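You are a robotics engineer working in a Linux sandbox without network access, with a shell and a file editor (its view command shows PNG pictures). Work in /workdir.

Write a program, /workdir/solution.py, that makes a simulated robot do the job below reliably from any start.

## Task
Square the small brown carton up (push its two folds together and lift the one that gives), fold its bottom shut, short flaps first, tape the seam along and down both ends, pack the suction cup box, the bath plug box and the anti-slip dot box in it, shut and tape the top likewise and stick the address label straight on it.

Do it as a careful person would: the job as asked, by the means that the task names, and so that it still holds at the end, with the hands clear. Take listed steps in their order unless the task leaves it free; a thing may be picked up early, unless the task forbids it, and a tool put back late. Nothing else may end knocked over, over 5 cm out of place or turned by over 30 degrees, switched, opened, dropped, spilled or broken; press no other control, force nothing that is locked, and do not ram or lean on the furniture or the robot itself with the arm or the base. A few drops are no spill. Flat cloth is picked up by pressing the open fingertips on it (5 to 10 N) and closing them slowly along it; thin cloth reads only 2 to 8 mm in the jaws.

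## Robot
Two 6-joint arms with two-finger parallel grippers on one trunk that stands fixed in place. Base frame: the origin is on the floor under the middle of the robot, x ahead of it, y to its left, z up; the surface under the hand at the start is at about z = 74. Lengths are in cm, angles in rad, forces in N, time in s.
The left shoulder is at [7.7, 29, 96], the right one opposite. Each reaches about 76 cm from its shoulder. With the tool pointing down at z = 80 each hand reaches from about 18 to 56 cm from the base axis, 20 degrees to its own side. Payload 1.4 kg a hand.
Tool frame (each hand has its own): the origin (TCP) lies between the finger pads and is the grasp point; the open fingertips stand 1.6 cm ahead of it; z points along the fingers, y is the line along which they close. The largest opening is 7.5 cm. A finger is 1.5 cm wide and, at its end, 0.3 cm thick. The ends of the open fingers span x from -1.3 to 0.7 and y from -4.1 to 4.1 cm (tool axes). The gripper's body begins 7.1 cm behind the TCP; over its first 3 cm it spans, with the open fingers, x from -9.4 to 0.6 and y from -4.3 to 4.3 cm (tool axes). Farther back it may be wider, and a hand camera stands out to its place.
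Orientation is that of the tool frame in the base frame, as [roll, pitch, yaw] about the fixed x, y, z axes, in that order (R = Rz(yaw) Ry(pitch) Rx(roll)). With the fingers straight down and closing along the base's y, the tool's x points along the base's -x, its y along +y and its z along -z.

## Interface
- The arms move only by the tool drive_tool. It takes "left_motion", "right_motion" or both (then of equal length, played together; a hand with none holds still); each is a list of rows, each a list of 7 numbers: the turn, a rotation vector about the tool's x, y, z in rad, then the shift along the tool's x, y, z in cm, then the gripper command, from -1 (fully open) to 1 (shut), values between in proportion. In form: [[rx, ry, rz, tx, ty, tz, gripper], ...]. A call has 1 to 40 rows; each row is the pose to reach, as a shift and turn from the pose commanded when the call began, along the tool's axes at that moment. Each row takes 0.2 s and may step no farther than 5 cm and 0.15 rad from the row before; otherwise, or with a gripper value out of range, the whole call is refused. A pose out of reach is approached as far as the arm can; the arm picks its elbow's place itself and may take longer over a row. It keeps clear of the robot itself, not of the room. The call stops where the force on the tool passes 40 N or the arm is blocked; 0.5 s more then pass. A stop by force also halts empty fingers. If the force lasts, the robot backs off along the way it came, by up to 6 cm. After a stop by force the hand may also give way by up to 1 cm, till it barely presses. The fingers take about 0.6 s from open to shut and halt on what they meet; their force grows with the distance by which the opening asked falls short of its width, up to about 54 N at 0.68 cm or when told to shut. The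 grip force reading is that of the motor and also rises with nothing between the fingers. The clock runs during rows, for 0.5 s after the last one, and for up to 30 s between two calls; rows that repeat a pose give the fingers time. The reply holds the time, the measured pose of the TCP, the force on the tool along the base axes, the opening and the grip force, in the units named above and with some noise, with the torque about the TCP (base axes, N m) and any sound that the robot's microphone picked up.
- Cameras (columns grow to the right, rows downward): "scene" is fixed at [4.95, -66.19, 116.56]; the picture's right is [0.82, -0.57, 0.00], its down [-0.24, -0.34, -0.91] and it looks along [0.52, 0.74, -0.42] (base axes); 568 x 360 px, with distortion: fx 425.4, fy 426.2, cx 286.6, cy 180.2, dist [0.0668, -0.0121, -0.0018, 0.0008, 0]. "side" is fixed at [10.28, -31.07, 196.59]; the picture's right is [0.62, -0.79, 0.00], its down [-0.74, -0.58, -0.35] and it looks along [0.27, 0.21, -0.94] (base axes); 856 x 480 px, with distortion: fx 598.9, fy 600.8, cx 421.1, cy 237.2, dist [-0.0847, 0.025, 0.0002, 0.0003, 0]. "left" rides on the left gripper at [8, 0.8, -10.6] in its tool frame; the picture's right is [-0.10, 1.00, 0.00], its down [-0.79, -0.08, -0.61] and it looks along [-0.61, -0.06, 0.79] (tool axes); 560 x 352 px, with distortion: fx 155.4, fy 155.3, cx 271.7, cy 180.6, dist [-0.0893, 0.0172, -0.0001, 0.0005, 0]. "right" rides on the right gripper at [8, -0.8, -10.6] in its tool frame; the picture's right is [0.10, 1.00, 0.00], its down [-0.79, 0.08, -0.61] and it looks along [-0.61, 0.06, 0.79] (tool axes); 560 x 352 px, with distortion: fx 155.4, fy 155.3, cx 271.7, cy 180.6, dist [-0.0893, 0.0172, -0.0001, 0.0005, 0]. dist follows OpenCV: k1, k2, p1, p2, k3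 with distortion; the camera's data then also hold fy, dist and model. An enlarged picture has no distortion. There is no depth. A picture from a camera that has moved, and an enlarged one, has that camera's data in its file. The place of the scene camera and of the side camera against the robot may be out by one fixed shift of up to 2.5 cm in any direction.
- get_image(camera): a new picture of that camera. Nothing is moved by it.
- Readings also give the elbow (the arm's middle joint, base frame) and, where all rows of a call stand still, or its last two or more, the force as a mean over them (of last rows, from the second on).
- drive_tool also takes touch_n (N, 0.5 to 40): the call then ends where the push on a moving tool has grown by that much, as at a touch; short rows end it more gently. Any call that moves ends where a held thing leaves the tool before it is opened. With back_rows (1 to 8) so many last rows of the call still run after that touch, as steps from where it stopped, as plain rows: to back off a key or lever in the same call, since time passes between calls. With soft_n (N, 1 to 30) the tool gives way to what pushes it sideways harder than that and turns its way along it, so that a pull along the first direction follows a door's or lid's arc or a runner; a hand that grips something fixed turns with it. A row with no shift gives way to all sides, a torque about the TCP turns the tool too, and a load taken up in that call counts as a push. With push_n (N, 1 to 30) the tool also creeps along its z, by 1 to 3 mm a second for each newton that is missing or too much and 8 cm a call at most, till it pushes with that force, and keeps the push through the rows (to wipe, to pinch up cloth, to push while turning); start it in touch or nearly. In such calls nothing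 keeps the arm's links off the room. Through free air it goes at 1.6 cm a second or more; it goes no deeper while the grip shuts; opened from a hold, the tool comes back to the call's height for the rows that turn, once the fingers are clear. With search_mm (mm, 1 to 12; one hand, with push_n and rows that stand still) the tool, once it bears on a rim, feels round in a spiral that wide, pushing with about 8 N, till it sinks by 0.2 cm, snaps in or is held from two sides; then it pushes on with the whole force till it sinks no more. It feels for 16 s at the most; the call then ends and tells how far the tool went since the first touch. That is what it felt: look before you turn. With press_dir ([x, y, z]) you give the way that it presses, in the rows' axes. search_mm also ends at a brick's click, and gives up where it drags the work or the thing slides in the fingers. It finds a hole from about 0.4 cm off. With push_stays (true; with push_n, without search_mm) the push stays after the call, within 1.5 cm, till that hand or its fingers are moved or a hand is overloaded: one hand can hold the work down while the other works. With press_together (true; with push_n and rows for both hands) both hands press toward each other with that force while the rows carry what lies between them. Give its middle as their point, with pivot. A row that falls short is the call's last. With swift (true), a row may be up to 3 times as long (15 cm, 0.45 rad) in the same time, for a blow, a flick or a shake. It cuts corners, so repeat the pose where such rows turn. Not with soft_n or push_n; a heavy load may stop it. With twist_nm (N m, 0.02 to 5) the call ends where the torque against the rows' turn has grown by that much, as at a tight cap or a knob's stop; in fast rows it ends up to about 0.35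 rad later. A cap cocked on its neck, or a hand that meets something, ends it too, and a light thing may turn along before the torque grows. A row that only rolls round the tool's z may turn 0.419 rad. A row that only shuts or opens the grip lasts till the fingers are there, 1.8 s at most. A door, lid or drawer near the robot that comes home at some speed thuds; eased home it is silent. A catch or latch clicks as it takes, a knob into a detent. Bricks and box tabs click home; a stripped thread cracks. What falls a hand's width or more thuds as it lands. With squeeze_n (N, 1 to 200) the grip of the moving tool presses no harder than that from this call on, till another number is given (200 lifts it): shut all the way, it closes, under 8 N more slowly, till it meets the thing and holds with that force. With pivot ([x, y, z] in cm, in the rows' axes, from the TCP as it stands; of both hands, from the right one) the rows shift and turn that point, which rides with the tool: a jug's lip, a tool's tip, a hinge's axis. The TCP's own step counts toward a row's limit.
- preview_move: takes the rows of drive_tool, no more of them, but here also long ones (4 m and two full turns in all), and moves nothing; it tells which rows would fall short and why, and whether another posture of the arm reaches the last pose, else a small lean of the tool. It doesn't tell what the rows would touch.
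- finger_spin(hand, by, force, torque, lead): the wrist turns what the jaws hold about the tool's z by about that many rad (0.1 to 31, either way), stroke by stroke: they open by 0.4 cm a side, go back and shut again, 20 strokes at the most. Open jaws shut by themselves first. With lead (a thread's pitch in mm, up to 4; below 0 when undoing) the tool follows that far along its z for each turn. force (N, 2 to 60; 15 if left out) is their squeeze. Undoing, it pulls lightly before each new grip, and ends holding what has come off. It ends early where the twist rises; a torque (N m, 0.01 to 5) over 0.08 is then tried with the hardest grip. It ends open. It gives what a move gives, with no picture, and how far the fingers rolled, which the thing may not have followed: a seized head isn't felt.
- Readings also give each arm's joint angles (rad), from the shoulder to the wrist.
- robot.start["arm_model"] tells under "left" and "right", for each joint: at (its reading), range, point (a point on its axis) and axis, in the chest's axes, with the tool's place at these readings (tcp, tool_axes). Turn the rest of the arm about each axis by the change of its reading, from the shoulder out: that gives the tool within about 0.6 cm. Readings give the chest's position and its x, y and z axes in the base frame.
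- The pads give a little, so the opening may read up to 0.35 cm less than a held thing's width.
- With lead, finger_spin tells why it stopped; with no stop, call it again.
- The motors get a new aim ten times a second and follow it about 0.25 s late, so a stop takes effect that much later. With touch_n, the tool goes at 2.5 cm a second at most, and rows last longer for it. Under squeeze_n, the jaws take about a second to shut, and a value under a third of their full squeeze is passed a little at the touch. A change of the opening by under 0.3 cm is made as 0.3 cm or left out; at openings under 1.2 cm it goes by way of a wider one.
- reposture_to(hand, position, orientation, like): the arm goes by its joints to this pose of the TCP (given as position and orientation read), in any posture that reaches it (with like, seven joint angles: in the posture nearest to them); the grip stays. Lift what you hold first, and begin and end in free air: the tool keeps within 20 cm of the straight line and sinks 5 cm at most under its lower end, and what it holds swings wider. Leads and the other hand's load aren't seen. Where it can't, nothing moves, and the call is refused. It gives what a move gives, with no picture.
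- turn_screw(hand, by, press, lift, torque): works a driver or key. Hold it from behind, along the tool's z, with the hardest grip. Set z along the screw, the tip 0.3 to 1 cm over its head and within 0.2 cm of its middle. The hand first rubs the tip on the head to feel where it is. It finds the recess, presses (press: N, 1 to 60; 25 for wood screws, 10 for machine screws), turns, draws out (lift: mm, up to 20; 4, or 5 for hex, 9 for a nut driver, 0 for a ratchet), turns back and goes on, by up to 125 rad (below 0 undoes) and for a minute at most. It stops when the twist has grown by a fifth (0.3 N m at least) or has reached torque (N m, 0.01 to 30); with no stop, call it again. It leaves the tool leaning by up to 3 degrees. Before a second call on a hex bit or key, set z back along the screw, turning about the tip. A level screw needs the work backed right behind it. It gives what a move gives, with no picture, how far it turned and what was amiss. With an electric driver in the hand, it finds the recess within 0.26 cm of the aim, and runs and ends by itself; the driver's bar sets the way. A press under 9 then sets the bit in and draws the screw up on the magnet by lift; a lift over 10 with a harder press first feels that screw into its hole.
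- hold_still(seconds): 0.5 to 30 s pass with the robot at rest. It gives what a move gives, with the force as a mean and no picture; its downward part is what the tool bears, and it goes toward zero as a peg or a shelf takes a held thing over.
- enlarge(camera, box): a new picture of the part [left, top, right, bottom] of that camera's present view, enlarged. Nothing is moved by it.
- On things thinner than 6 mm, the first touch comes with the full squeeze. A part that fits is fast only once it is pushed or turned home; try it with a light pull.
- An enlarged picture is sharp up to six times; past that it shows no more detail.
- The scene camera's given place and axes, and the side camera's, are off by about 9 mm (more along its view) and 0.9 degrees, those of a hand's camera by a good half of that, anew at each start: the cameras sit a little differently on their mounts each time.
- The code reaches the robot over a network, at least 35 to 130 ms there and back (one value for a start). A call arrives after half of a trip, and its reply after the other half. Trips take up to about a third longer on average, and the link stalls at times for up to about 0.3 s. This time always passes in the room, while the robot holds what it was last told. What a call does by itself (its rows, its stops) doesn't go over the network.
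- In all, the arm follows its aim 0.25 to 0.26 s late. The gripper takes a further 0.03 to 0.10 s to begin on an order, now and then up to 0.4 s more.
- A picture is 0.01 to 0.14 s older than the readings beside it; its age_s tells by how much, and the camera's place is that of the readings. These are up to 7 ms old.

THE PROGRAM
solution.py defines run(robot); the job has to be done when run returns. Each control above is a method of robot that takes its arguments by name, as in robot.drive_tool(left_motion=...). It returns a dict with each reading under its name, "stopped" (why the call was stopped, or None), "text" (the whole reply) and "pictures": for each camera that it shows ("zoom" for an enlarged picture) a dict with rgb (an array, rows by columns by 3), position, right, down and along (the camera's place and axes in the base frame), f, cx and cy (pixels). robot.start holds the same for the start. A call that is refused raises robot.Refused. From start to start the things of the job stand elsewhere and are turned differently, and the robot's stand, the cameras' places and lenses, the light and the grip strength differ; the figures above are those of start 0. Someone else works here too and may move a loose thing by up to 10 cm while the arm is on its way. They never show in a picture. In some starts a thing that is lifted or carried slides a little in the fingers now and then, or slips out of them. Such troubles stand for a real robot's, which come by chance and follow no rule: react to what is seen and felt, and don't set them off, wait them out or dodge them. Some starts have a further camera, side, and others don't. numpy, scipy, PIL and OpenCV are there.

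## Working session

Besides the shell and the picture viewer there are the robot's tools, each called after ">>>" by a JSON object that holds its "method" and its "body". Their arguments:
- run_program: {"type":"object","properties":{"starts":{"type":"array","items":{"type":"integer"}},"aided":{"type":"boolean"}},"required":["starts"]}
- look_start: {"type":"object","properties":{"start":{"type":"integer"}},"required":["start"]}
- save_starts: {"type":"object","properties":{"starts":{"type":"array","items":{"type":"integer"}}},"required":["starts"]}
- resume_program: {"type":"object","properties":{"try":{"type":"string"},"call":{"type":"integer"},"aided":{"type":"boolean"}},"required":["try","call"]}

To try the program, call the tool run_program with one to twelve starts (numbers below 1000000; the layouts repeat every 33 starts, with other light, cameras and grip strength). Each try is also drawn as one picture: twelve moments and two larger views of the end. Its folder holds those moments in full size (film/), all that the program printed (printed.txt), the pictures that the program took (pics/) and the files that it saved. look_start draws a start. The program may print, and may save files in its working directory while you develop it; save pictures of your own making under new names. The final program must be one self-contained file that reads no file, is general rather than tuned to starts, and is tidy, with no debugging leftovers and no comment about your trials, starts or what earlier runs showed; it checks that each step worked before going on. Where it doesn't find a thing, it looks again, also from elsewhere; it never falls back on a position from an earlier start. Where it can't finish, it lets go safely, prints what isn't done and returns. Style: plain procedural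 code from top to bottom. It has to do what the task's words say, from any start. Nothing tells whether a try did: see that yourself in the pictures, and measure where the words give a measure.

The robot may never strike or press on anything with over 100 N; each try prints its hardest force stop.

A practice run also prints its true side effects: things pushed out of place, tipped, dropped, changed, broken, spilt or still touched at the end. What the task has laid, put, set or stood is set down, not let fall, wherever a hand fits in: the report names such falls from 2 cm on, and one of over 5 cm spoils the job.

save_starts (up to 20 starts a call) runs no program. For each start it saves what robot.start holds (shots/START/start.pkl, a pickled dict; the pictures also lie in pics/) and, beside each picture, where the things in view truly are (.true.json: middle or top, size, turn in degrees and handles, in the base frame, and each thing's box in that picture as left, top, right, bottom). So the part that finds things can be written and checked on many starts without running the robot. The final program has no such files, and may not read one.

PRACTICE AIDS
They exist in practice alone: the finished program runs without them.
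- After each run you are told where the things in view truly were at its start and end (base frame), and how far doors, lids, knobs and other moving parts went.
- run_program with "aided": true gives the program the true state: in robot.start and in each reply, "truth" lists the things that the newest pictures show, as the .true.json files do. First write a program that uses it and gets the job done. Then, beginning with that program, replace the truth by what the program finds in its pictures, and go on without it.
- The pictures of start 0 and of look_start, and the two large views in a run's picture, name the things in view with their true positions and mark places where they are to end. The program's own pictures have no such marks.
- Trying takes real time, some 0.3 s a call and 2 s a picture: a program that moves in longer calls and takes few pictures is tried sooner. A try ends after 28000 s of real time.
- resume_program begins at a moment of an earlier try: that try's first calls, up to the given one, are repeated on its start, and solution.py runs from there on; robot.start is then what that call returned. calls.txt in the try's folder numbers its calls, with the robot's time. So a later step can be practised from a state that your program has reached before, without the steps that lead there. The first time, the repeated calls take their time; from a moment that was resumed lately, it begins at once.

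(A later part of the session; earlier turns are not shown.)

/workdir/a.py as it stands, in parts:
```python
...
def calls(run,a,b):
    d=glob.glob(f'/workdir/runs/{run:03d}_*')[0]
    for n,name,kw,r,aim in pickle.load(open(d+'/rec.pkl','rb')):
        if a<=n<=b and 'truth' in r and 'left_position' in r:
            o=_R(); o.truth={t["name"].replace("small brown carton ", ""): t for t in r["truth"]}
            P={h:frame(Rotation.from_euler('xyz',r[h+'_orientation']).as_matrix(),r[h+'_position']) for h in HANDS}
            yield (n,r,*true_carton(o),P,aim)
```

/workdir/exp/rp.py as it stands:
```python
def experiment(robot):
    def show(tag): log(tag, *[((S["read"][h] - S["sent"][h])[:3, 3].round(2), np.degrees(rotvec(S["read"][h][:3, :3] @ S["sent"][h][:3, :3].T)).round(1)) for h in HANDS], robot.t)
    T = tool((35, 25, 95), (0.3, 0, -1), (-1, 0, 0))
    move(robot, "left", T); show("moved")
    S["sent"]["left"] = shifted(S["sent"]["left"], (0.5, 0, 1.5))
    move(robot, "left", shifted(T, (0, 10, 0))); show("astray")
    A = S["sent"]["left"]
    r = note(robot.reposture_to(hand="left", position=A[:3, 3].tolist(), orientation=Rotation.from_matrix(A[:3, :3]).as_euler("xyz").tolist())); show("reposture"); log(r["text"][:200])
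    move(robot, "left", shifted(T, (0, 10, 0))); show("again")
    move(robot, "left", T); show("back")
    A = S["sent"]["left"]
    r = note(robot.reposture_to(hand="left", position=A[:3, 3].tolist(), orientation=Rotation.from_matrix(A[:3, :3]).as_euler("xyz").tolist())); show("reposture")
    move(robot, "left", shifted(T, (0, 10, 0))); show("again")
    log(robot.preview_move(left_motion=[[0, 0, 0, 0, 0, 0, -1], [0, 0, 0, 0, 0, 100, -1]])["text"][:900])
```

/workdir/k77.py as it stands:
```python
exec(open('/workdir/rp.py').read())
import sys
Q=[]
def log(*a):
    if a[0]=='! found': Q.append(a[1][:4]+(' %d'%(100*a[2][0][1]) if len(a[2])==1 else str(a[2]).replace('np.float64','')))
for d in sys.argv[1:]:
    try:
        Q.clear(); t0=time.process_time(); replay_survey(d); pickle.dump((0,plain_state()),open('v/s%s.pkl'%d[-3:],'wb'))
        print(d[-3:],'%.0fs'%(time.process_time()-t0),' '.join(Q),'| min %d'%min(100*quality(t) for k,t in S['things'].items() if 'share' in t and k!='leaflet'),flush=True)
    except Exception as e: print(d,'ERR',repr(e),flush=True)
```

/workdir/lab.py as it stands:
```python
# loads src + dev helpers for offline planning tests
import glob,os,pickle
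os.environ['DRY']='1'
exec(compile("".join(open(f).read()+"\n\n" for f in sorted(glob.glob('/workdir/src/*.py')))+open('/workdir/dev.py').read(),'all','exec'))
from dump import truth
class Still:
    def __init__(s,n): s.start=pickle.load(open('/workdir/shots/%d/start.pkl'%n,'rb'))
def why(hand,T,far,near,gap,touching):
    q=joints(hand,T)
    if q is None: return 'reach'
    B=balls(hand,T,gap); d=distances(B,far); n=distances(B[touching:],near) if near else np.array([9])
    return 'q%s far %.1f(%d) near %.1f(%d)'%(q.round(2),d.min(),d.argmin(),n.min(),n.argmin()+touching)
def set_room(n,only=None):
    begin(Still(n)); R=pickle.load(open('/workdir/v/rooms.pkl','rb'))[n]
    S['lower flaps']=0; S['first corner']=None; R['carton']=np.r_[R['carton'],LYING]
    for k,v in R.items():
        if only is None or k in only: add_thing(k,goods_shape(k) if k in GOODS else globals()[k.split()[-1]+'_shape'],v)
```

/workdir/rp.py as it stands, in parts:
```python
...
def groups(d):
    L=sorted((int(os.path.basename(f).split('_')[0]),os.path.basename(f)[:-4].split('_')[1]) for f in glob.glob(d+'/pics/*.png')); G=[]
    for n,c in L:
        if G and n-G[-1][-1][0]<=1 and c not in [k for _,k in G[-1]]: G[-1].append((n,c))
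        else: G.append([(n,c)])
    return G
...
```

View /workdir/v/a.jpg

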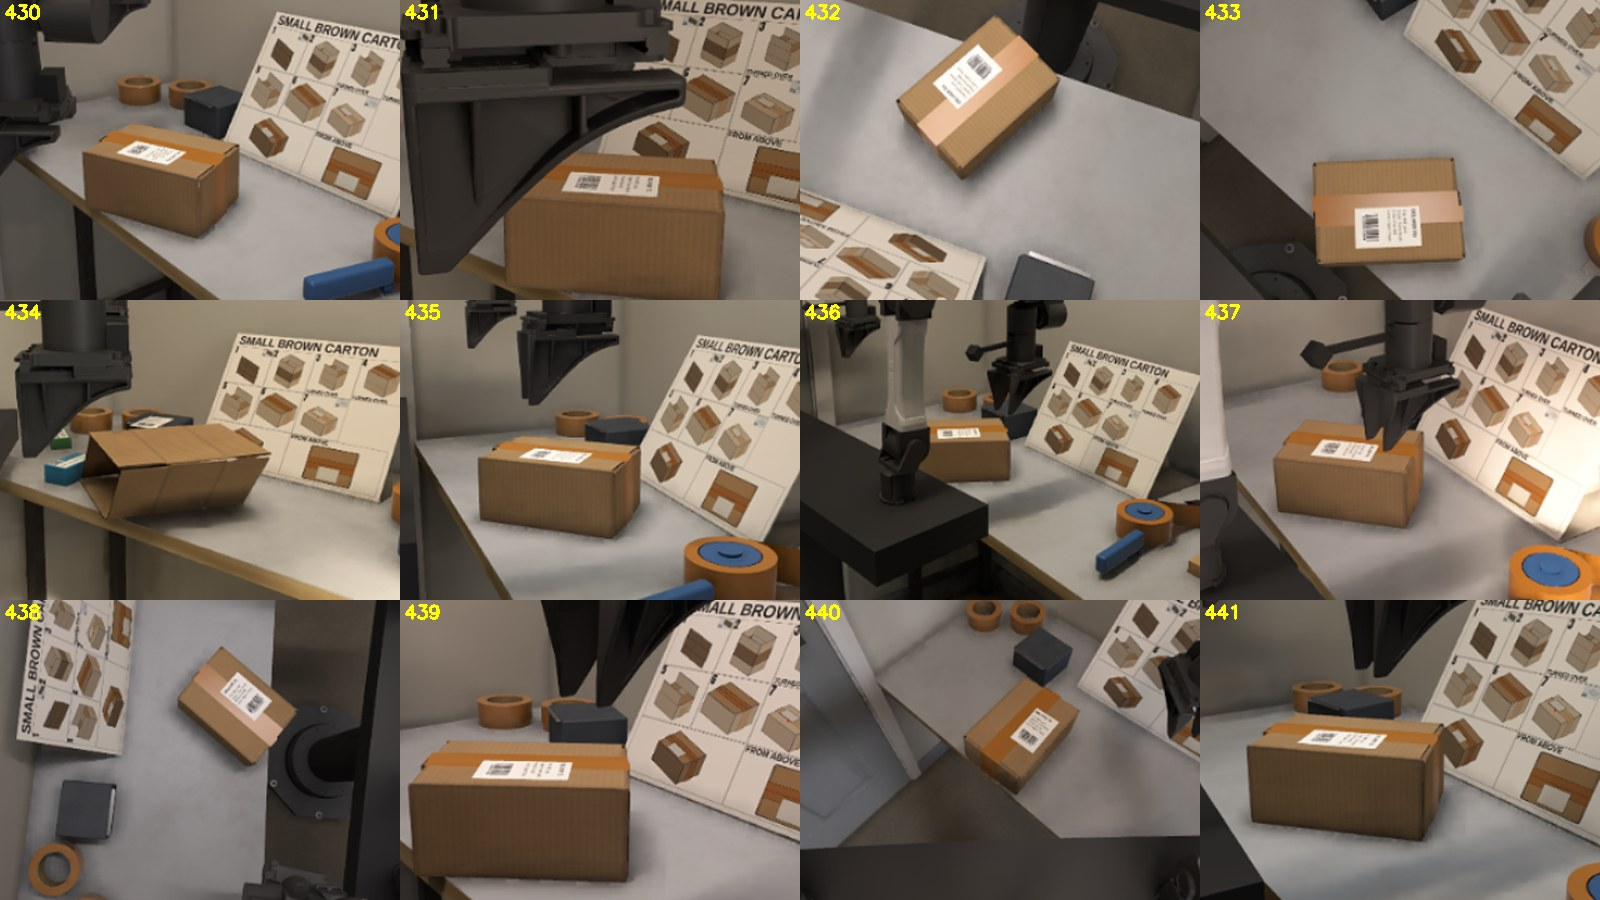

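View /workdir/runs/103_start440/film.png

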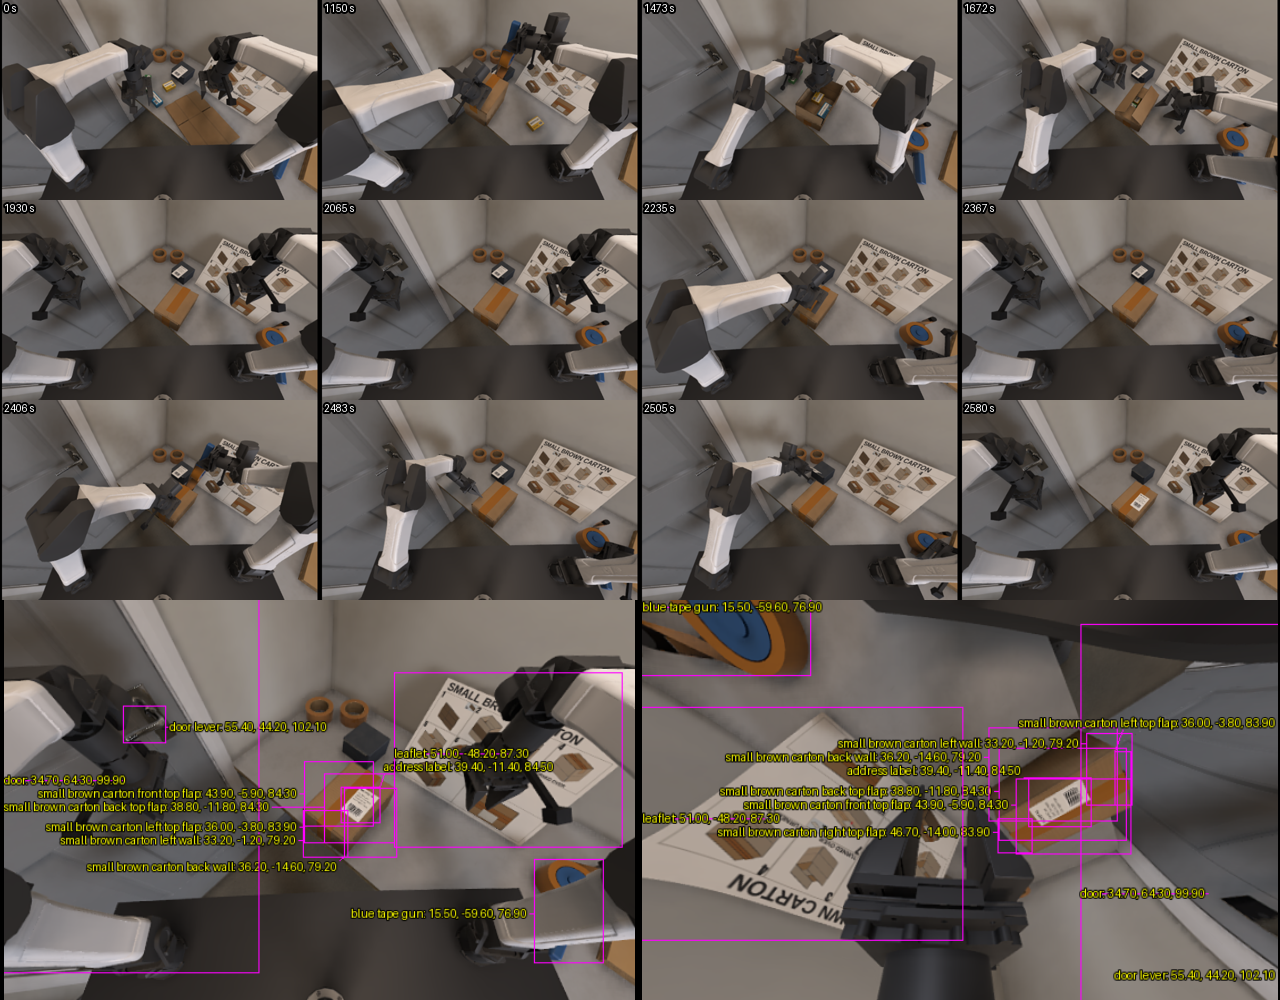

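```bash
cd /workdir && grep -n "^def " src/60_tape.py | tr '\n' ' ' | cut -c1-1500; echo; sed -n '/^def tape_shows/,$p;' src/60_tape.py | head -5; grep -n "does not hold the seam" -B62 -A12 src/60_tape.py; cat src/80_job.py | tail -75
```

```text
15:def gun_shape(numbers): 22:def gun_grip(way, lean, x=-8.0, height=2.4, tilt=0): 31:def shift_gun(robot, places): 38:def handle_room(grip): 46:def gun_fits(place, far): 51:def handy_places(step): 65:def fetch_gun(robot): 76:def return_gun(robot): 89:def seam_frame(C): 95:def rolling(B, along, height, tilt): 102:def straddle(B, hold, height): 107:def plan_straddle(B, near): 118:def taping_room(C, theta): 125:def beside(B, hold, height): 131:def plan_beside(B, near): 144:def hold_flaps(robot): 167:def run_gun(robot, hold): 240:def tape_seam(robot): 

184-        S["heard"].clear()
185-        for height in (6, 10, 14):
186-            roll((along, height, tilt, 0, 0), cm=2)
187-            if "snap" in S["heard"]:
188-                break
189-
190-    def give_up(reason, begun=True):
191-        if begun:
192-            roll((-END - 3.5, 0, 0, 0, 0))
193-            tear_off(-END - 3.5, 0)
194-        move(robot, "left", straddle(B, hold, 1), straddle(B, hold, 8))
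195-        numbers_of("carton")[LONG_FLAPS] = 55
196-        raise Failed(reason)
197-
198-    if see_grip(robot, "right", 1.8):
199-        give_up("the gun has slid in the fingers", begun=False)
200-    travel(robot, "right", carrying("right", rolling(B, *RUN[0])))
201-    see_grip(robot, "right")
202-    checkpoint(robot, "ready%d" % S["lower flaps"])  #DEV
203-    sag = np.clip(-TAPE_DOWN - roll((-END - 1, -TAPE_DOWN, 0, 0, 0))[2], -1, 1)
204-    S["heard"].clear()
205-    roll((-END, sag - TAPE_DOWN, 0, 7, 0))
206-    sag = np.clip(-2.8 - roll((-END, -2.8, 0, 6.5, 0))[2], -1, 1.5)
207-    S["heard"] = S["heard"][-1:]  # a false start does no harm if the tape has caught again
208-    on_wall = roll((-END, sag - 1.2, 0, 6, 0), (-END, sag - 1, 0, 3, 0), cm=0.7)[0]
209-    if "rip" not in S["heard"] or on_wall > 2.2 - END:
210-        give_up("the tape does not catch")
211-    for pull in np.arange(0, 14, 0.7):
212-        along, _, height = roll((-END, sag - 0.4, 0, 2.8, pull))
213-        if height > 0.75 * r and along > on_wall + 0.7 or height > 1.8 * r:
214-            break
215-    if roll((on_wall + r + 0.7, r, 0, 1 + pull / 2, -3), (on_wall + 3, r, 0, 2, -7), (-3, r, 0, 2, -7))[0] < -8:
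216-        give_up("the roller does not get over the edge")
217-    snap(robot, "top", at(B, (-8, 0, -3)), 14)  #DEV
218-    move(robot, "left", straddle(B, hold, 1), straddle(B, hold, 7))
219-    travel(robot, "left", beside(B, second_hold, 4), SHUT)
220-    move(robot, "left", beside(B, second_hold, 0), bearing("left", beside(B, second_hold, 0), -UP * 12), cm=1)
221-    roll((2, r, -20, 0, -7), (8, r, -48, 0, -7))
222-    roll((END - 2, r, -48, 0, -6), (END - 1, r, -48, 0, -4))
223-    for pull in range(12):
224-        if roll((END - 0.5, r, -48, pull, -4))[2] < 0.4:
225-            break
226-    move(robot, "left", bearing("left", beside(B, second_hold, 0), -UP * 15 + B[:3, 0] * 3))
227-    roll((END + 0.3, -0.8, -48, 0, 0), (END, -1.2, -48, -2, 0), (END, -2, -48, -6, -1), (END, -3.5, -48, -6, -1), cm=0.7)
228-    whole = "snap" not in S["heard"]
229-    for pull in range(12):
230-        if roll((END, -TAPE_DOWN, -48, -6, -pull), cm=0.7)[2] < 0.6 - TAPE_DOWN:
231-            break
232-    snap(robot, "down", at(B, (8, 0, 0)), 25)  #DEV
233-    roll((END + 0.5, -TAPE_DOWN, -48, 0, 0))
234-    roll(*[(END + 0.8 + (tilt + 48) / 22, -TAPE_DOWN, tilt, 0, 0) for tilt in (-38, -28, -18)], (*RUN[-1], 0, 0))
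235-    tear_off(END + 7, -10)
236-    move(robot, "left", beside(B, second_hold, 0), beside(B, second_hold, 4))
237-    return whole
238-
239-
240-def tape_seam(robot):
241-    whole = run_gun(robot, hold_flaps(robot))
242-    set_down(robot, "right", S["held"]["right"]["numbers"])
243-    look(robot, "carton", [carton_but(LONG_FLAPS, angles) for angles in ((55, 55), (90, 55), (55, 90))])
244-    lane = at(seam_frame(carton()[0]), [(x, y, 0.2) for x in range(-10, 11) for y in (-0.8, 0.8)])
245-    if not whole or numbers_of("carton")[LONG_FLAPS].min() < 75 or max(shows(robot, "tape", lane), default=1) < 0.5:
246:        raise Failed("the tape does not hold the seam")
    tape_seam(robot)


def lay_down(robot):
    """Lay the carton on its side once its bottom is taped."""
    if not S["lower flaps"]:
        S["lower flaps"], numbers_of("carton")[THETA:] = 90, (180 - carton()[1], 0, 0, 0, 0, UPSIDE_DOWN)
    look(robot, "carton")
    if carton()[0][2, 2] < -0.5:
        topple_carton(robot, work_places(PACKING_NEEDS))
    if carton()[0][2, 2] < -0.5:
        raise Failed("the carton fell back")


def clear_hands(robot):
    for hand in HANDS:
        free_hand(robot, hand)


def steps():
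    """The job's steps: what each does, its function and that function's arguments."""
    def shutting(end):
        return [("fold the short %s flaps" % end, shut_short_flaps), ("fold the long %s flaps" % end, shut_long_flaps), ("tape the %s" % end, tape)]

    return [("find the things", survey), ("square the carton up", square_up), *shutting("bottom"), ("turn the carton over", lay_down),
            *[("pack the %s" % name, pack_box, name) for name in PACKING], *shutting("top"),
            ("put the tape gun back", return_gun), ("take the label", take_label), ("stick the label on", stick_label), ("take the hands clear", clear_hands)]


def free_hand(robot, hand):
    if hand in S["held"] and lost(hand):
        release(robot, hand, 7.5)
    withdraw(robot, hand)
    if hand in S["held"]:
        set_down(robot, hand, S["held"][hand]["numbers"])
    park(robot, hand, standing(other(hand)))


def relax(robot):
    """Stop the empty hands pressing on anything, both at once."""
    move_both(robot, *[[S["aim" if hand in S["held"] else "pose"][hand]] for hand in HANDS])


def check_carton(robot):
    look(robot, "carton", carton_guesses())


def recover(robot):
    """Get the hands empty and clear after a step went wrong, and see how that left the carton; what is held may slip meanwhile."""
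    for action, *arguments in [(relax,), *[(free_hand, hand) for hand in (*S["held"], "right", "left")], (check_carton,)]:
        try:
            action(robot, *arguments)
        except Exception as trouble:
            print("Could not get clear: %s." % trouble)
            log("!! recover", told(trouble))  #DEV


def carry_out(robot, todo):
    """Do the steps in turn, each with a few tries; gives those that are left."""
    for done, (title, step, *arguments) in enumerate(todo):
        begin_step(robot, title)  #DEV
        for count in range(6):
            if count % 3 == 0:
                S["stuck"].clear()
            try:
                glance(robot)
                step(robot, *arguments)
                break
            except Exception as trouble:
                print("Could not %s: %s." % (title, trouble))
                log("!! FAILED", title, told(trouble))  #DEV
                recover(robot)
        else:
            return todo[done:]
    return []
```

```bash
cd /workdir && python - <<'E'
exec(open('/workdir/rp.py').read())
G=groups('runs/103_start440')
T={int(l.split()[0]):l.split()[1] for l in open('runs/103_start440/calls.txt') if l[0].isdigit()}
print(' '.join('%d(%s):%s'%(g[0][0],T.get(g[0][0],'').split('.')[0],''.join(c[0]+c[1] for _,c in g)) for g in G if g[0][0]>880))
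E
```

```text
883(1587):scrisile 894(1606):scrilesi 900(1617):scrilesi 910(1625):scrilesi 923(1641):scrilesi 929(1653):scrilesi 938(1663):scrilesi 949(1687):scsirile 955(1691):scrilesi 970(1715):scrilesi 975(1722):ri 977(1724):scrilesi 987(1747):sclesi 992(1758):sclesiri 997(1776):scrisi 1027(1837):sclesi 1035(1850):scrilesi 1040(1858):ri 1042(1859):scrisi 1052(1885):sclesi 1057(1895):sclesiri 1062(1907):scrisi 1090(1971):sclesi 1098(1984):scrilesi 1103(1991):ri 1105(1992):scrisi 1115(2016):sclesi 1120(2027):sclesiri 1125(2041):scrisi 1155(2108):sclesi 1163(2120):scrilesi 1168(2127):ri 1170(2131):scrisi 1178(2151):sclesi 1183(2162):sclesiri 1188(2177):scrisi 1218(2241):sclesi 1226(2261):scrilesi 1231(2266):scrisi 1239(2287):sclesi 1244(2298):sclesiri 1250(2313):scrisi 1281(2371):sclesi 1289(2381):scrilesi 1294(2389):scrisi 1302(2397):scrilesi 1310(2412):scrisi 1314(2418):scrisi 1322(2438):sclesi 1327(2449):sclesiri 1332(2465):scrisi 1362(2496):sclesiri 1367(2505):scrilesi 1375(2509):scrilesi 1383(2528):scrilesi 1388(2539):sclesi 1396(2557):sclesiri 1401(2560):sclesi 1427():scrisile
```

```bash
cd /workdir && export OMP_NUM_THREADS=1; (python k77.py runs/103_start440 > v/sv_c.txt 2>&1 &); python - <<'E'
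import cv2,numpy as np,glob
d='runs/103_start440/pics/'
out=[]
for n in (1027,1090,1155,1218,1281,1362):
    im=cv2.imread(d+'%03d_scene.png'%n); h,w=im.shape[:2]
    c=im[int(h*.36):int(h*.70),int(w*.43):int(w*.67)]
    c=cv2.resize(c,(500,440),interpolation=cv2.INTER_CUBIC); cv2.putText(c,str(n),(5,20),0,.7,(0,255,255),2); out.append(c)
cv2.imwrite('v/a.jpg',np.vstack([np.hstack(out[:3]),np.hstack(out[3:])]))
E
grep -n "^COLOURS" -A8 src/30_sight.py; grep -n "^def likeness" -A16 src/30_sight.py; grep -n "^def colours_at" -A12 src/30_sight.py; grep -n "^def make_view" -A28 src/30_sight.py; grep -n "heard" src/00_base.py; sed -n 1,14p src/60_tape.py; sed -n 144,190p src/60_tape.py
```

```text
4:COLOURS = {  # hue, its spread, least and most saturation, in the plane of log(red / green) and log(blue / green)
5-    "card": (304.5, 14, 0.2, 0.56), "tape": (301, 11, 0.54, 2.0), "yellow": (283, 9, 0.5, 2.0), "brown": (303, 22, 0.17, 2.0),
6-    "green": (220, 25, 0.3, 2.0), "blue": (158, 13, 0.35, 2.0), "steel blue": (136, 12, 0.35, 2.0)}
7-PALER_FROM = {"yellow": 0.9, "green": 0.75, "blue": 0.75}  # above this lightness a box's thin rim is blurred with its white print
8-CAMERA_SPREAD = (np.repeat((0.7, 1.5), 3), vec(0.35, 0.35, 0.35, 0.1, 0.1, 0.12, 0.3, 0.8, 1.5, 3.5, 1.4, 2.5, 0.35, 0.35, 0.25))  # fixed, on a hand
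9-VIEW_SPREAD = (np.repeat((0.03, 0.05), 3), np.repeat((0.4, 0.15), 3))
10-FINGER_RIM = ((0.6, 4.12, 1.2), (0.6, 4.18, 0.5), (0.6, 4.36, -0.5), (0.6, 4.6, -1.5), (0.6, 5.02, -2.5), (0.6, 5.46, -3.5), (0.6, 5.86, -4.5),
11-              (0.4, 3.75, 1.2), (-0.6, 3.75, 0.5), (-1.5, 3.75, -0.5), (-2.2, 3.75, -1.5), (-2.9, 3.75, -2.5), (-3.5, 3.75, -3.5))
12-CORNERS = np.array([(x, y, z) for x in (-1, 1) for y in (-1, 1) for z in (-1, 1)], float)
16:def likeness(colours, kind):
17-    """From 0 to 1, how well white-balanced colours match a kind."""
18-    logs = np.log(colours + 0.05)
19-    red, blue, light = logs[..., 0] - logs[..., 1], logs[..., 2] - logs[..., 1], colours.mean(axis=-1)
20-    saturation = np.hypot(red, blue)
21-    if kind in COLOURS:
22-        hue, spread, least, most = COLOURS[kind]
23-        off = np.abs(wrap(np.degrees(np.arctan2(blue, red)) - hue))
24-        if kind in PALER_FROM:
25-            pale = np.clip(light / PALER_FROM[kind], 1, 1.4)
26-            least, spread = max(least / 3, 0.13) + (least - max(least / 3, 0.13)) * (1.4 - pale) / 0.4, spread * pale
27-        return np.clip(np.minimum(2 - 1.5 * off / spread, 0.5 + np.minimum(saturation - least, most - saturation) / 0.1), 0, 1)
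28-    if kind == "dark":
29-        return np.clip(1.6 - light / 0.55, 0, 1)
30-    greys = {"white": light / 0.2 - 2.2, "bright": light / 0.7 - 0.5, "cool grey": np.minimum(light / 0.1 - 3, (blue - red) / 0.06 + 1.3)}
31-    return np.clip(2.5 - saturation / 0.08, 0, 1) * np.clip(greys[kind], 0, 1)
32-
114:def colours_at(view, pixels):
115-    """Colours at pixels, and whether each of these lies in the picture and is not hidden by the robot."""
116-    flat = pixels.reshape(-1, 2).astype(np.float32)
117-    flat = np.vstack([flat, np.zeros((-len(flat) % 256, 2), np.float32)]).reshape(-1, 256, 2)
118-    count = pixels[..., 0].size
119-    colours = cv2.remap(view["rgb"], flat, None, cv2.INTER_LINEAR, borderMode=cv2.BORDER_REPLICATE).reshape(-1, 3)[:count]
120-    hidden = cv2.remap(view["hidden"], flat, None, cv2.INTER_NEAREST, borderValue=1).ravel()[:count]
121-    return colours.reshape(*pixels.shape[:-1], 3), hidden.reshape(pixels.shape[:-1]) == 0
122-
123-
124-def seat_camera(hand, views):
125-    """Find how a hand's camera is shifted on its mount from the rims of the open fingers in its pictures."""
126-    own = [view for view in views if view["camera"] == hand]
47:def make_view(camera, picture):
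48-    """A picture with its white balanced, its camera's data and the arms as they stood."""
49-    rgb = cv2.GaussianBlur(np.asarray(picture["rgb"], np.float32), (0, 0), 0.7)
50-    some = rgb[::4, ::4].reshape(-1, 3)
51-    greys = some[(np.ptp(np.log(some + 8), axis=1) < 0.3) & (some.max(axis=1) < 250)]
52-    white = np.median(greys[greys.sum(axis=1) >= np.percentile(greys.sum(axis=1), 65)], axis=0) if len(greys) else vec(140, 140, 140)
53-    axes = Rotation.from_matrix(np.column_stack([picture[axis] for axis in ("right", "down", "along")])).as_matrix()
54-    view = dict(camera=camera, rgb=painted_over((rgb / white).astype(np.float32)), mount=frame(axes, picture["position"]), numbers=np.zeros(6),
55-                focus=vec(picture["f"], picture.get("fy", picture["f"])), middle=vec(picture["cx"], picture["cy"]),
56-                lens=np.asarray(picture.get("dist", np.zeros(5)), float))
57-    if camera in HANDS:
58-        view.update(mount=inv(S["read"][camera]) @ view["mount"], joints=joints(camera, S["read"][camera], AS_READ))
59-    S["cameras"].setdefault(camera, dict(numbers=np.zeros(15 if camera in HANDS else 6), seat=np.zeros(3)))
60-    view["T"] = camera_pose(view)
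61-    view["hidden"] = arms_in(view)
62-    return view
63-
64-
65-def nudge(numbers):
66-    """The pose for a turn in degrees and a shift."""
67-    return frame(cv2.Rodrigues(np.radians(numbers[:3]))[0], numbers[3:6])
68-
69-
70-def camera_pose(view, numbers=None):
71-    """A camera's numbers are the error of its mount and, for a hand's camera, its arm's joint offsets and shift."""
72-    camera = S["cameras"][view["camera"]]
73-    numbers = camera["numbers"] if numbers is None else numbers
74-    T = view["mount"] @ frame(None, camera["seat"]) @ nudge(numbers) @ nudge(view["numbers"])
75-    if view["camera"] in HANDS:
193:    S["heard"] += re.findall(r"\w+", " ".join(re.findall("heard: (.*)", reply.get("text", ""))))
350:    S.update(read={}, pose={}, force={}, gap={}, load={}, held={}, things={}, homes={}, stuck=set(), cameras={}, views={}, heard=[], grip=dict.fromkeys(HANDS, OPEN), skew=dict.fromkeys(HANDS, AS_READ))
# ---------------------------------------------------------------- taping
# The gun's foot: origin under the middle of the roll as it lies, x toward the nose, z along the roll's axis.

ROLLER, ROLLER_RADIUS = vec(10.55, -5.86, 2.9), 1.15
TAPE_DOWN = 5.0  # the tape goes so far down the ends
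END = LONG / 2 + CARD + ROLLER_RADIUS
RUN = ((-END - 3.5, -TAPE_DOWN, 0), (-END, ROLLER_RADIUS, 0), (-3, ROLLER_RADIUS, 0), (2, ROLLER_RADIUS, -20), (8, ROLLER_RADIUS, -48),
       (END, 0, -48), (END, -TAPE_DOWN, -48), (END + 2, -TAPE_DOWN, -25), (END + 7, -TAPE_DOWN, -18))  # the roller's places and the gun's tilt
CENTRE_OF_WEIGHT, GUN_WEIGHT, HANDLE_WIDE = vec(-1.5, -1, 2.9), 4.5, 2.1
GUN_BALLS = np.array([(10.4, -5.6, z, 1.3) for z in (-1.4, 1.4)] + [(8, -4.3, z, 1.6) for z in (-1.2, 1.2)] + [(5.5, -3, 0, 2.7)]
                     + [(3.4 * cos(a), 3.4 * sin(a), z, 2.1) for a in range(0, 360, 45) for z in (-0.8, 0.8)]
                     + [(x, -2.8, 0, 1.8) for x in (-8, -11, -14, -17)]) + (0, 0, 2.9, 0)


def hold_flaps(robot):
    """Press both long flaps shut with the left hand; gives its hold."""
    B = seam_frame(carton()[0])
    hold = plan_straddle(B, packed(carton_blocks(*carton(), [90] * 4)))[1]
    log("! straddle", hold, float(taping_room(*carton())))  #DEV
    if hold is None:
        raise Failed("the seam is out of reach")
    travel(robot, "left", straddle(B, hold, 7), OPEN)
    confirm(robot, "carton")
    B, sprung = seam_frame(carton()[0]), numbers_of("carton").copy()
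    move(robot, "left", straddle(B, hold, 4), bearing("left", straddle(B, hold, 2.5), -UP * 8), cm=1)
    aside = B[:3, 1] * at(inv(B) @ S["pose"]["left"], TIP)[1]
    drive(robot, {"left": line(S["aim"]["left"], bearing("left", straddle(B, hold, 0), -UP * 15 - 2 * aside), least=8)}, {"left": gap_command(4.8)})
    log("  straddle at", at(inv(B) @ S["pose"]["left"], TIP))  #DEV
    numbers_of("carton")[LONG_FLAPS] = 90
    look(robot, "carton", [carton_but(FLAPS.start + side, angle) for side, angle in product((FAR, NEAR), (20, 50))], free=())
    if numbers_of("carton")[LONG_FLAPS].min() < 70 or abs(at(inv(B) @ S["pose"]["left"], TIP)[2]) > 1.3:
        move(robot, "left", straddle(B, hold, 1), straddle(B, hold, 8))
        numbers_of("carton")[:] = sprung
        raise Failed("the long flaps do not shut")
    return hold


def run_gun(robot, hold):
    """Run the gun up the right end, along the seam and down the left end, while the left hand holds the carton.

    Tells by the sounds whether the tape came off in one piece."""
    r, B = ROLLER_RADIUS, seam_frame(carton()[0])
    S["B"] = B  #DEV
    second_hold = plan_beside(B, packed(carton_blocks(*carton(), [90] * 4)))[1]
    if second_hold is None:
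        raise Failed("the seam is out of reach")

    def roll(*keys, cm=1.0):
        """Take the roller through places along and above the seam, each with a tilt and the forces there; gives where it has got to."""
        move(robot, "right", *[carrying("right", rolling(B, *key[:3]), B[:3, 0] * key[3] + UP * key[4], ROLLER) for key in keys], cm=cm, rad=0.08)
        gun_state(robot, keys[-1])  #DEV
        return at(inv(B) @ S["pose"]["right"] @ inv(grip_of("right")), ROLLER)

    def tear_off(along, tilt):
        S["heard"].clear()
        for height in (6, 10, 14):
            roll((along, height, tilt, 0, 0), cm=2)
            if "snap" in S["heard"]:
                break

    def give_up(reason, begun=True):
```

View /workdir/v/a.jpg

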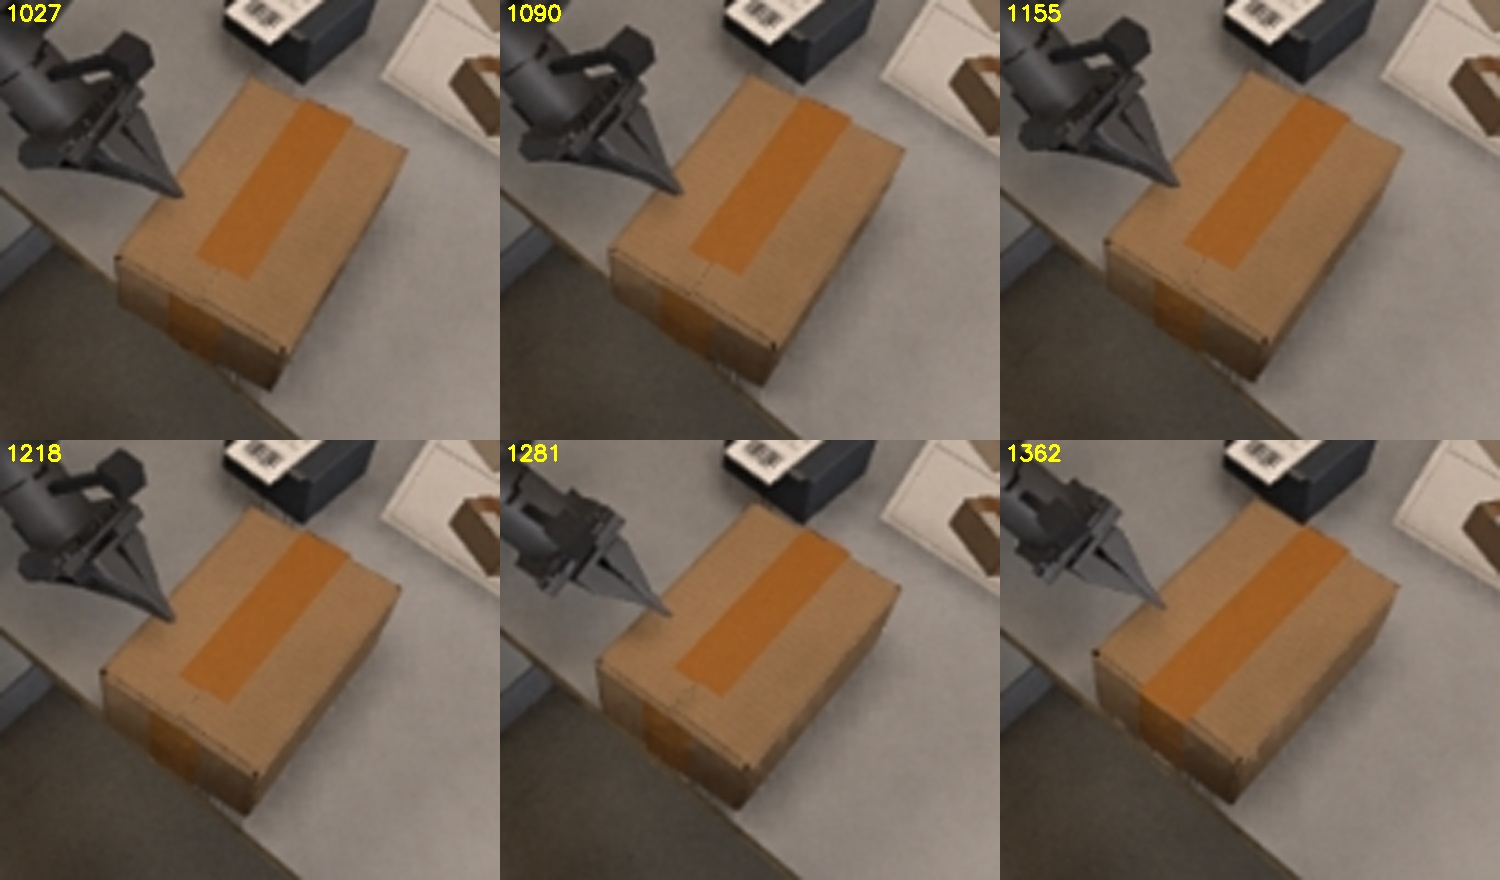

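```bash
cd /workdir && sed -n 15,30p src/60_tape.py; sed -n 89,101p src/60_tape.py; grep -n "def gun_state" -A22 dev.py; grep -l "gun" runs/09[5-9]*/printed.txt runs/08[0-9]*/printed.txt runs/09[0-3]*/printed.txt 2>/dev/null | wc -l; ls runs/087* -d | head -3; f=$(grep -l -- "-48" runs/08[5-7]*/*.txt | head -1); echo $f; grep -n -- "-48" -B1 -A1 $f | head -30 | cut -c1-230
```

```text
def gun_shape(numbers):
    G = on_table(numbers, 2.9)
    roll = ring(shifted(G, UP * 0.12), 3.7, 5.35, 4.7, "tape") + ring(shifted(G, UP * 2.5), 0, 3.7, 0.1, "steel blue")
    handle = block(G @ frame(None, (-12.37, -2.7, 0)), (12.85, 1.85, 3), "steel blue")
    return roll + [handle, (*handle[:2], ""), block(G, (10, 10, 5.8)), block(G @ frame(None, (7, -3.8, 0)), (9.5, 6.5, 5.8))]


def gun_grip(way, lean, x=-8.0, height=2.4, tilt=0):
    """Tool pose on the gun's handle; the hand's camera is over the roll (way 1) or away from it (way -1)."""
    return tool((x, -2.8, height), turn((1, 0, 0), tilt) @ (sin(lean), 0, -cos(lean)), (way, 0, 0))


WORKING_GRIP = gun_grip(1, 10)
GUN_LOAD = outline("gun", inv(WORKING_GRIP))


def seam_frame(C):
    """Origin in the middle of the shut flaps, x along the seam to the left, z up."""
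    along = C[:3, 1] * np.sign(C[1, 1])
    return frame(turn(UP, yaw_of(along)), at(C, (0, 0, (HIGH + CARD) / 2)))


def rolling(B, along, height, tilt):
    """The gun with its roller's axis at a place in the seam's frame; tilt 0 has the nose down, more has it forward."""
    x, y = vec(sin(tilt), 0, -cos(tilt)), vec(-cos(tilt), 0, -sin(tilt))
    R = np.column_stack([x, y, cross(x, y)])
    return B @ frame(R, vec(along, 0, height) - R @ ROLLER)


164:def gun_state(robot, key):
165-    B = S["B"]; G = inv(B) @ S["pose"]["right"] @ inv(S["held"]["right"]["grip"])
166-    t = robot.truth.get("blue tape gun", {}); c = at(B @ G, (-3.6, -0.75, 2.9)); i = robot.truth.get("inside", {})
167-    log("#%d" % robot.n, "roll", np.round(key, 1), "->", at(G, ROLLER).round(1), "%.0f" % math.degrees(math.atan2(G[0, 0], -G[2, 0])), *(("gun", (B[:3, :3].T @ (vec(*t["centre"]) - c)).round(1)) if t else ()), *(("box", at(inv(B), i["top"])[:2].round(1)) if i else ()))
168-def boxes_state(robot):
169-    C = true_carton(robot)[0] if robot.truth else None
170-    if C is not None: log("  boxes", *["%s %s %.0f" % (k[:4], at(inv(C), t["centre"]).round(1), wrap(t["yaw"] - yaw_of(C[:3, 1]), 180)) for k, t in robot.truth.items() if k in GOODS and np.abs(at(inv(C), t['centre'])[:2]).max() < 12])
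171-
172-
173-def true_look(robot, *names):
174-    if "carton" in names: see_carton(robot)
175-    for k in names:
176-        if k in GOODS and k in robot.truth and not DRY: t = robot.truth[k]; log("      believed - true", numbers_of(k) - (*t["centre"][:2], t["yaw"])); numbers_of(k)[:] = *t["centre"][:2], t["yaw"]
177-def look_from(robot, hand, target, side, dist=22):
178-    best = None
179-    for R in leanings(75, range(0, 360, 20)):
180-        v = R @ vec(-0.61, 0, 0.79)
181-        for d in (dist, dist + 6):
182-            T = frame(R, target + unit(side) * d - R @ vec(8, 0, -10.6)); w = -v @ unit(side)
183-            if w > 0.85 and (best is None or w > best[0]) and margin(hand, T, room(), None, 7.5) > 2 and between(balls(hand, T), standing(other(hand))) > 3: best = w, T
184-    travel(robot, hand, best[1])
185-def begin_step(robot, title):
186-    S["step"] = [s[0] for s in steps()].index(title)
10
runs/087_start372
grep: -B1: No such file or directory
grep: -A1: No such file or directory
```

```bash
cd /workdir && ls runs/087_start372 | head -20 | tr '\n' ' '; echo; grep -l "does not hold the seam" runs/*/printed.txt | tr '\n' ' '; echo; grep -c "does not hold the seam" $(grep -l "does not hold the seam" runs/0[7-9]*/printed.txt runs/1*/printed.txt) | tr '\n' ' '; grep -n "def log" -A8 dev.py; ls *.md *.txt 2>/dev/null
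```

```text
calls.txt film film.png log.txt printed.txt rec.pkl solution.py 
runs/068_start145/printed.txt runs/070_start147/printed.txt runs/070_start149/printed.txt runs/071_start169/printed.txt runs/071_start173/printed.txt runs/071_start183/printed.txt runs/073_start209/printed.txt runs/073_start219/printed.txt runs/073_start226/printed.txt runs/074_start232/printed.txt runs/079_start266/printed.txt runs/083_start341/printed.txt runs/084_start372/printed.txt runs/102_start419/printed.txt runs/103_start440/printed.txt 
runs/070_start147/printed.txt:2 runs/070_start149/printed.txt:2 runs/071_start169/printed.txt:1 runs/071_start173/printed.txt:1 runs/071_start183/printed.txt:1 runs/073_start209/printed.txt:2 runs/073_start219/printed.txt:1 runs/073_start226/printed.txt:1 runs/074_start232/printed.txt:3 runs/079_start266/printed.txt:1 runs/083_start341/printed.txt:1 runs/084_start372/printed.txt:2 runs/102_start419/printed.txt:1 runs/103_start440/printed.txt:9 8:def log(*a):
9-    _LOG.append(" ".join(("%.2f" % x) if isinstance(x, float) else str(x) for x in a))
10-class Dev:
11-    def __init__(self, robot, n=0):
12-        self.r = robot; self.n = n; self.start = robot.start; self.Refused = robot.Refused
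13-        self.truth = {t["name"].replace("small brown carton ", ""): t for t in robot.start.get("truth", [])}
14-        self.t = robot.start.get("time", 0)
15-    def __getattr__(self, name):
16-        f = getattr(self.r, name)
sweep13.txt
```

```bash
cd /workdir && for d in 074_start232 079_start266 083_start341 084_start372; do echo == $d; grep -n -i "snap" runs/$d/log.txt | head -8 | cut -c1-160; done; echo; grep -n "roll \[" runs/084_start372/log.txt | sed -n 1,26p | cut -c1-160
```

```text
== 074_start232
138:   #346 drive_tool heard: snap
265:   #661 drive_tool heard: rip, snap, rip
275:   #668 drive_tool heard: snap
287:   #707 drive_tool heard: snap, rip
307:   #726 drive_tool heard: snap
320:   #772 drive_tool heard: snap, rip
339:   #790 drive_tool heard: snap
352:   #833 drive_tool heard: snap, rip
== 079_start266
88:   #677 drive_tool heard: snap, rip
95:   #682 drive_tool heard: snap, rip, rip
107:   #696 drive_tool heard: snap
118:   #738 drive_tool heard: rip, snap | stopped in row 8 (right hand): the held thing left the tool; the commanded pose is now the measured one
== 083_start341
90:   #246 drive_tool heard: snap
208:   #522 drive_tool heard: snap, rip
214:   #527 drive_tool heard: snap
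== 084_start372
90:   #190 drive_tool heard: snap, rip, rip, rip
104:   #205 drive_tool heard: snap
126:   #254 drive_tool heard: snap, rip, rip
140:   #269 drive_tool heard: snap
174:   #331 drive_tool heard: snap
286:   #633 drive_tool heard: snap

80:#182 roll [-13.5  -5.    0.    0.    0. ] -> [-13.3   0.3  -5.4] 1 gun [ 0.3  0.6 -0.3] box [0.3 0. ]
81:#183 roll [-12.5  -4.6   0.    7.    0. ] -> [-11.8   0.2  -4.7] 1 gun [-0.1  0.6 -0.2] box [0.8 0.1]
83:#184 roll [-12.5  -2.8   0.    6.5   0. ] -> [-11.8   0.5  -3.4] 1 gun [-0.   0.6 -0.2] box [1.  0.1]
85:#185 roll [-12.5  -0.4   0.    3.    0. ] -> [-12.1   0.2  -0.8] 1 gun [ 0.2  0.6 -0.2] box [ 0.9 -0. ]
86:#186 roll [-12.5   0.2   0.    2.8   0. ] -> [-12.1   0.3  -0.2] 1 gun [ 0.2  0.5 -0.3] box [ 0.9 -0. ]
87:#187 roll [-12.5   0.2   0.    2.8   0.7] -> [-12.1   0.    0.3] 1 gun [ 0.2  0.6 -0.3] box [ 0.9 -0. ]
88:#188 roll [-12.5   0.2   0.    2.8   1.4] -> [-11.6  -0.4   1.4] 1 gun [ 0.2  0.5 -0.3] box [0.6 0. ]
89:#189 roll [-12.5   0.2   0.    2.8   2.1] -> [-9.9 -0.6  1.7] 3 gun [ 0.3  0.5 -0.3] box [0.3 0. ]
91:#190 roll [-3.   1.2  0.   2.  -7. ] -> [-1.3 -0.   1.2] 2 gun [ 0.4  0.4 -0. ] box [0.3 0. ]
93:#195 roll [  8.    1.2 -48.    0.   -7. ] -> [7.6 0.2 1.3] -48 gun [ 0.3  0.1 -0.4] box [0.3 0. ]
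95:#196 roll [ 11.5   1.2 -48.    0.   -4. ] -> [11.1  0.   1.3] -49 gun [ 0.3  0.1 -0.4] box [0.3 0. ]
96:#197 roll [ 12.    1.2 -48.    0.   -4. ] -> [12.6  0.4 -0.6] -47 gun [ 0.3  0.1 -0.6] box [0.3 0. ]
98:#199 roll [ 12.5  -3.5 -48.   -6.   -1. ] -> [12.   0.1 -3.5] -48 gun [ 0.8  0.1 -0.5] box [0.3 0. ]
100:#200 roll [ 12.5  -5.  -48.   -6.    0. ] -> [12.   0.1 -4.3] -48 gun [ 0.7  0.1 -0.6] box [0.3 0. ]
101:#201 roll [ 12.5  -5.  -48.   -6.   -1. ] -> [12.   0.3 -5.1] -48 gun [ 0.8  0.1 -0.5] box [0.3 0. ]
102:#203 roll [ 13.  -5. -48.   0.   0.] -> [13.2 -0.1 -4.7] -47 gun [ 0.3  0.1 -0.7] box [0.3 0. ]
103:#204 roll [ 19.5  -5.  -18.    0.    0. ] -> [19.5  0.2 -5. ] -18 gun [ 0.5  0.2 -0.5] box [0.3 0. ]
105:#205 roll [ 19.5   6.  -10.    0.    0. ] -> [19.4  0.1  6.1] -10 gun [ 0.8  0.3 -0.5] box [0.3 0. ]
115:#245 roll [-13.5  -5.    0.    0.    0. ] -> [-13.1   0.3  -5.4] 1 gun [ 0.4  0.5 -0.3] box [0.4 0.1]
116:#246 roll [-12.5  -4.6   0.    7.    0. ] -> [-11.7   0.2  -4.7] 1 gun [-0.1  0.6 -0.2] box [1. 0.]
118:#247 roll [-12.5  -2.8   0.    6.5   0. ] -> [-11.7   0.4  -3.3] 2 gun [-0.   0.6 -0.2] box [1.1 0. ]
120:#248 roll [-12.5  -0.5   0.    3.    0. ] -> [-11.8   0.3  -0.7] 2 gun [ 0.2  0.5 -0.2] box [ 1.2 -0.1]
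121:#249 roll [-12.5   0.1   0.    2.8   0. ] -> [-11.8   0.4  -0.3] 2 gun [ 0.2  0.6 -0.3] box [ 1.2 -0.1]
122:#250 roll [-12.5   0.1   0.    2.8   0.7] -> [-11.8   0.1   0.3] 1 gun [ 0.2  0.5 -0.4] box [ 1.2 -0.1]
123:#251 roll [-12.5   0.1   0.    2.8   1.4] -> [-11.8  -0.2   0.8] 1 gun [ 0.2  0.6 -0.3] box [ 1.2 -0.1]
124:#252 roll [-12.5   0.1   0.    2.8   2.1] -> [-11.2  -0.6   1.9] 1 gun [ 0.2  0.6 -0.3] box [ 1.1 -0.1]
```

```bash
cd /workdir && cat exp/first.py; echo ---; cat exp/two.py; echo ---; grep -n "^def carrying" -A14 src/*.py; grep -n "^def bearing" -A16 src/*.py; cat v/sv_c.txt; sed -n 55,72p dev.py
```

```text
def experiment(robot):
    left = carry_out(robot, steps()[S.get("step", 0):3])
    log("! LEFT", [s[0] for s in left][:1])
---
def experiment(robot):
    k = S.get("step", 0)
    left = carry_out(robot, steps()[k:k + 1])
    log("! LEFT", [s[0] for s in left][:1])
---
src/37_hold.py:35:def carrying(hand, F, force=(0, 0, 0), point=(0, 0, 0)):
src/37_hold.py-36-    """The pose to command so that a held thing's foot stands at F and a point of it pushes with a force."""
src/37_hold.py-37-    T, lift = F @ grip_of(hand), UP * handling(S["held"][hand]["name"])[2]
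src/37_hold.py-38-    return bearing(hand, T, force + lift, at(inv(T) @ F, point), cross(F[:3, :3] @ (CENTRE_OF_WEIGHT - point), lift) / 100)
src/37_hold.py-39-
src/37_hold.py-40-
src/37_hold.py-41-def tip_over(robot, hand, name):
src/37_hold.py-42-    """Tilt a gripped box that stands on its narrow side till it sinks onto a broad one."""
src/37_hold.py-43-    (_, wide, high), far, T = GOODS[name][1], around(name), S["aim"][hand]
src/37_hold.py-44-    place = vec(*T[:2, 3], numbers_of(name)[2])
src/37_hold.py-45-
src/37_hold.py-46-    def tilted(spin, way, share, back=0.0):
src/37_hold.py-47-        edge = frame(None, (0, way * high / 2, 0))
src/37_hold.py-48-        F = on_table(place + (0, 0, spin * share)) @ edge @ frame(turn((-way, 0, 0), 50 * share)) @ inv(edge)
src/37_hold.py-49-        return F @ inv(on_table(place)) @ T @ frame(None, (0, 0, -back))
src/00_base.py:171:def bearing(hand, T, force, point=TIP, torque=(0, 0, 0)):
src/00_base.py-172-    """The pose to command so that the soft arm stands at T while its `point` pushes with `force` (N)."""
src/00_base.py-173-    q, load = joints(hand, T), np.zeros(6)
src/00_base.py-174-    if q is None:
src/00_base.py-175-        return T
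src/00_base.py-176-    for i in range(6):
src/00_base.py-177-        U = arm_chain(hand, q + 1e-4 * np.eye(6)[i])[0]
src/00_base.py-178-        spin = U[:3, :3] @ T[:3, :3].T
src/00_base.py-179-        load[i] = (at(U, point) - at(T, point)) @ force / 1e-2 + vec(spin[2, 1], spin[0, 2], spin[1, 0]) @ torque / 1e-4
src/00_base.py-180-    return arm_chain(hand, np.clip(q + load / STIFFNESS, JOINT_LOW + 0.01, JOINT_HIGH - 0.01))[0]
src/00_base.py-181-
src/00_base.py-182-
src/00_base.py-183-def note(reply):
src/00_base.py-184-    """Keep the readings of a reply."""
src/00_base.py-185-    for hand in HANDS:
src/00_base.py-186-        if hand + "_position" in reply:
src/00_base.py-187-            R = Rotation.from_euler("xyz", reply[hand + "_orientation"]).as_matrix()
440 33s pape 65 gun 73 feed 93 suct 73 bath 52 anti 86 roll 75 othe 71 pape 66 gun 73 feed 93 suct 72 bath 51 anti 85 roll 75 othe 68 | min 51
            try:
                pic = robot.enlarge(camera=c, box=[int(b) for b in box])["pictures"]["zoom"]
            except robot.Refused as e:
                log("snap refused", e); continue
        cv2.imwrite("s%03d_%s_%s.jpg" % (robot.n, tag, c), pic["rgb"][:, :, ::-1], [cv2.IMWRITE_JPEG_QUALITY, 92])
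def checkpoint(robot, tag):
    keep = plain_state()
    pickle.dump((robot.n, keep), open("ck_%s.pkl" % tag, "wb"))
    _LOG[-1] += " ck %s call %d" % (tag, robot.n)
def run(robot):
    t0 = time.time()
    if RESUME:
        n, old = pickle.loads(RESUME)
        restore_state(old)
        robot = Dev(robot, n)
        if not robot.truth:
            robot.preview_move(left_motion=[[0, 0, 0, 0, 0, 0, S["grip"]["left"]]])
    else:
```

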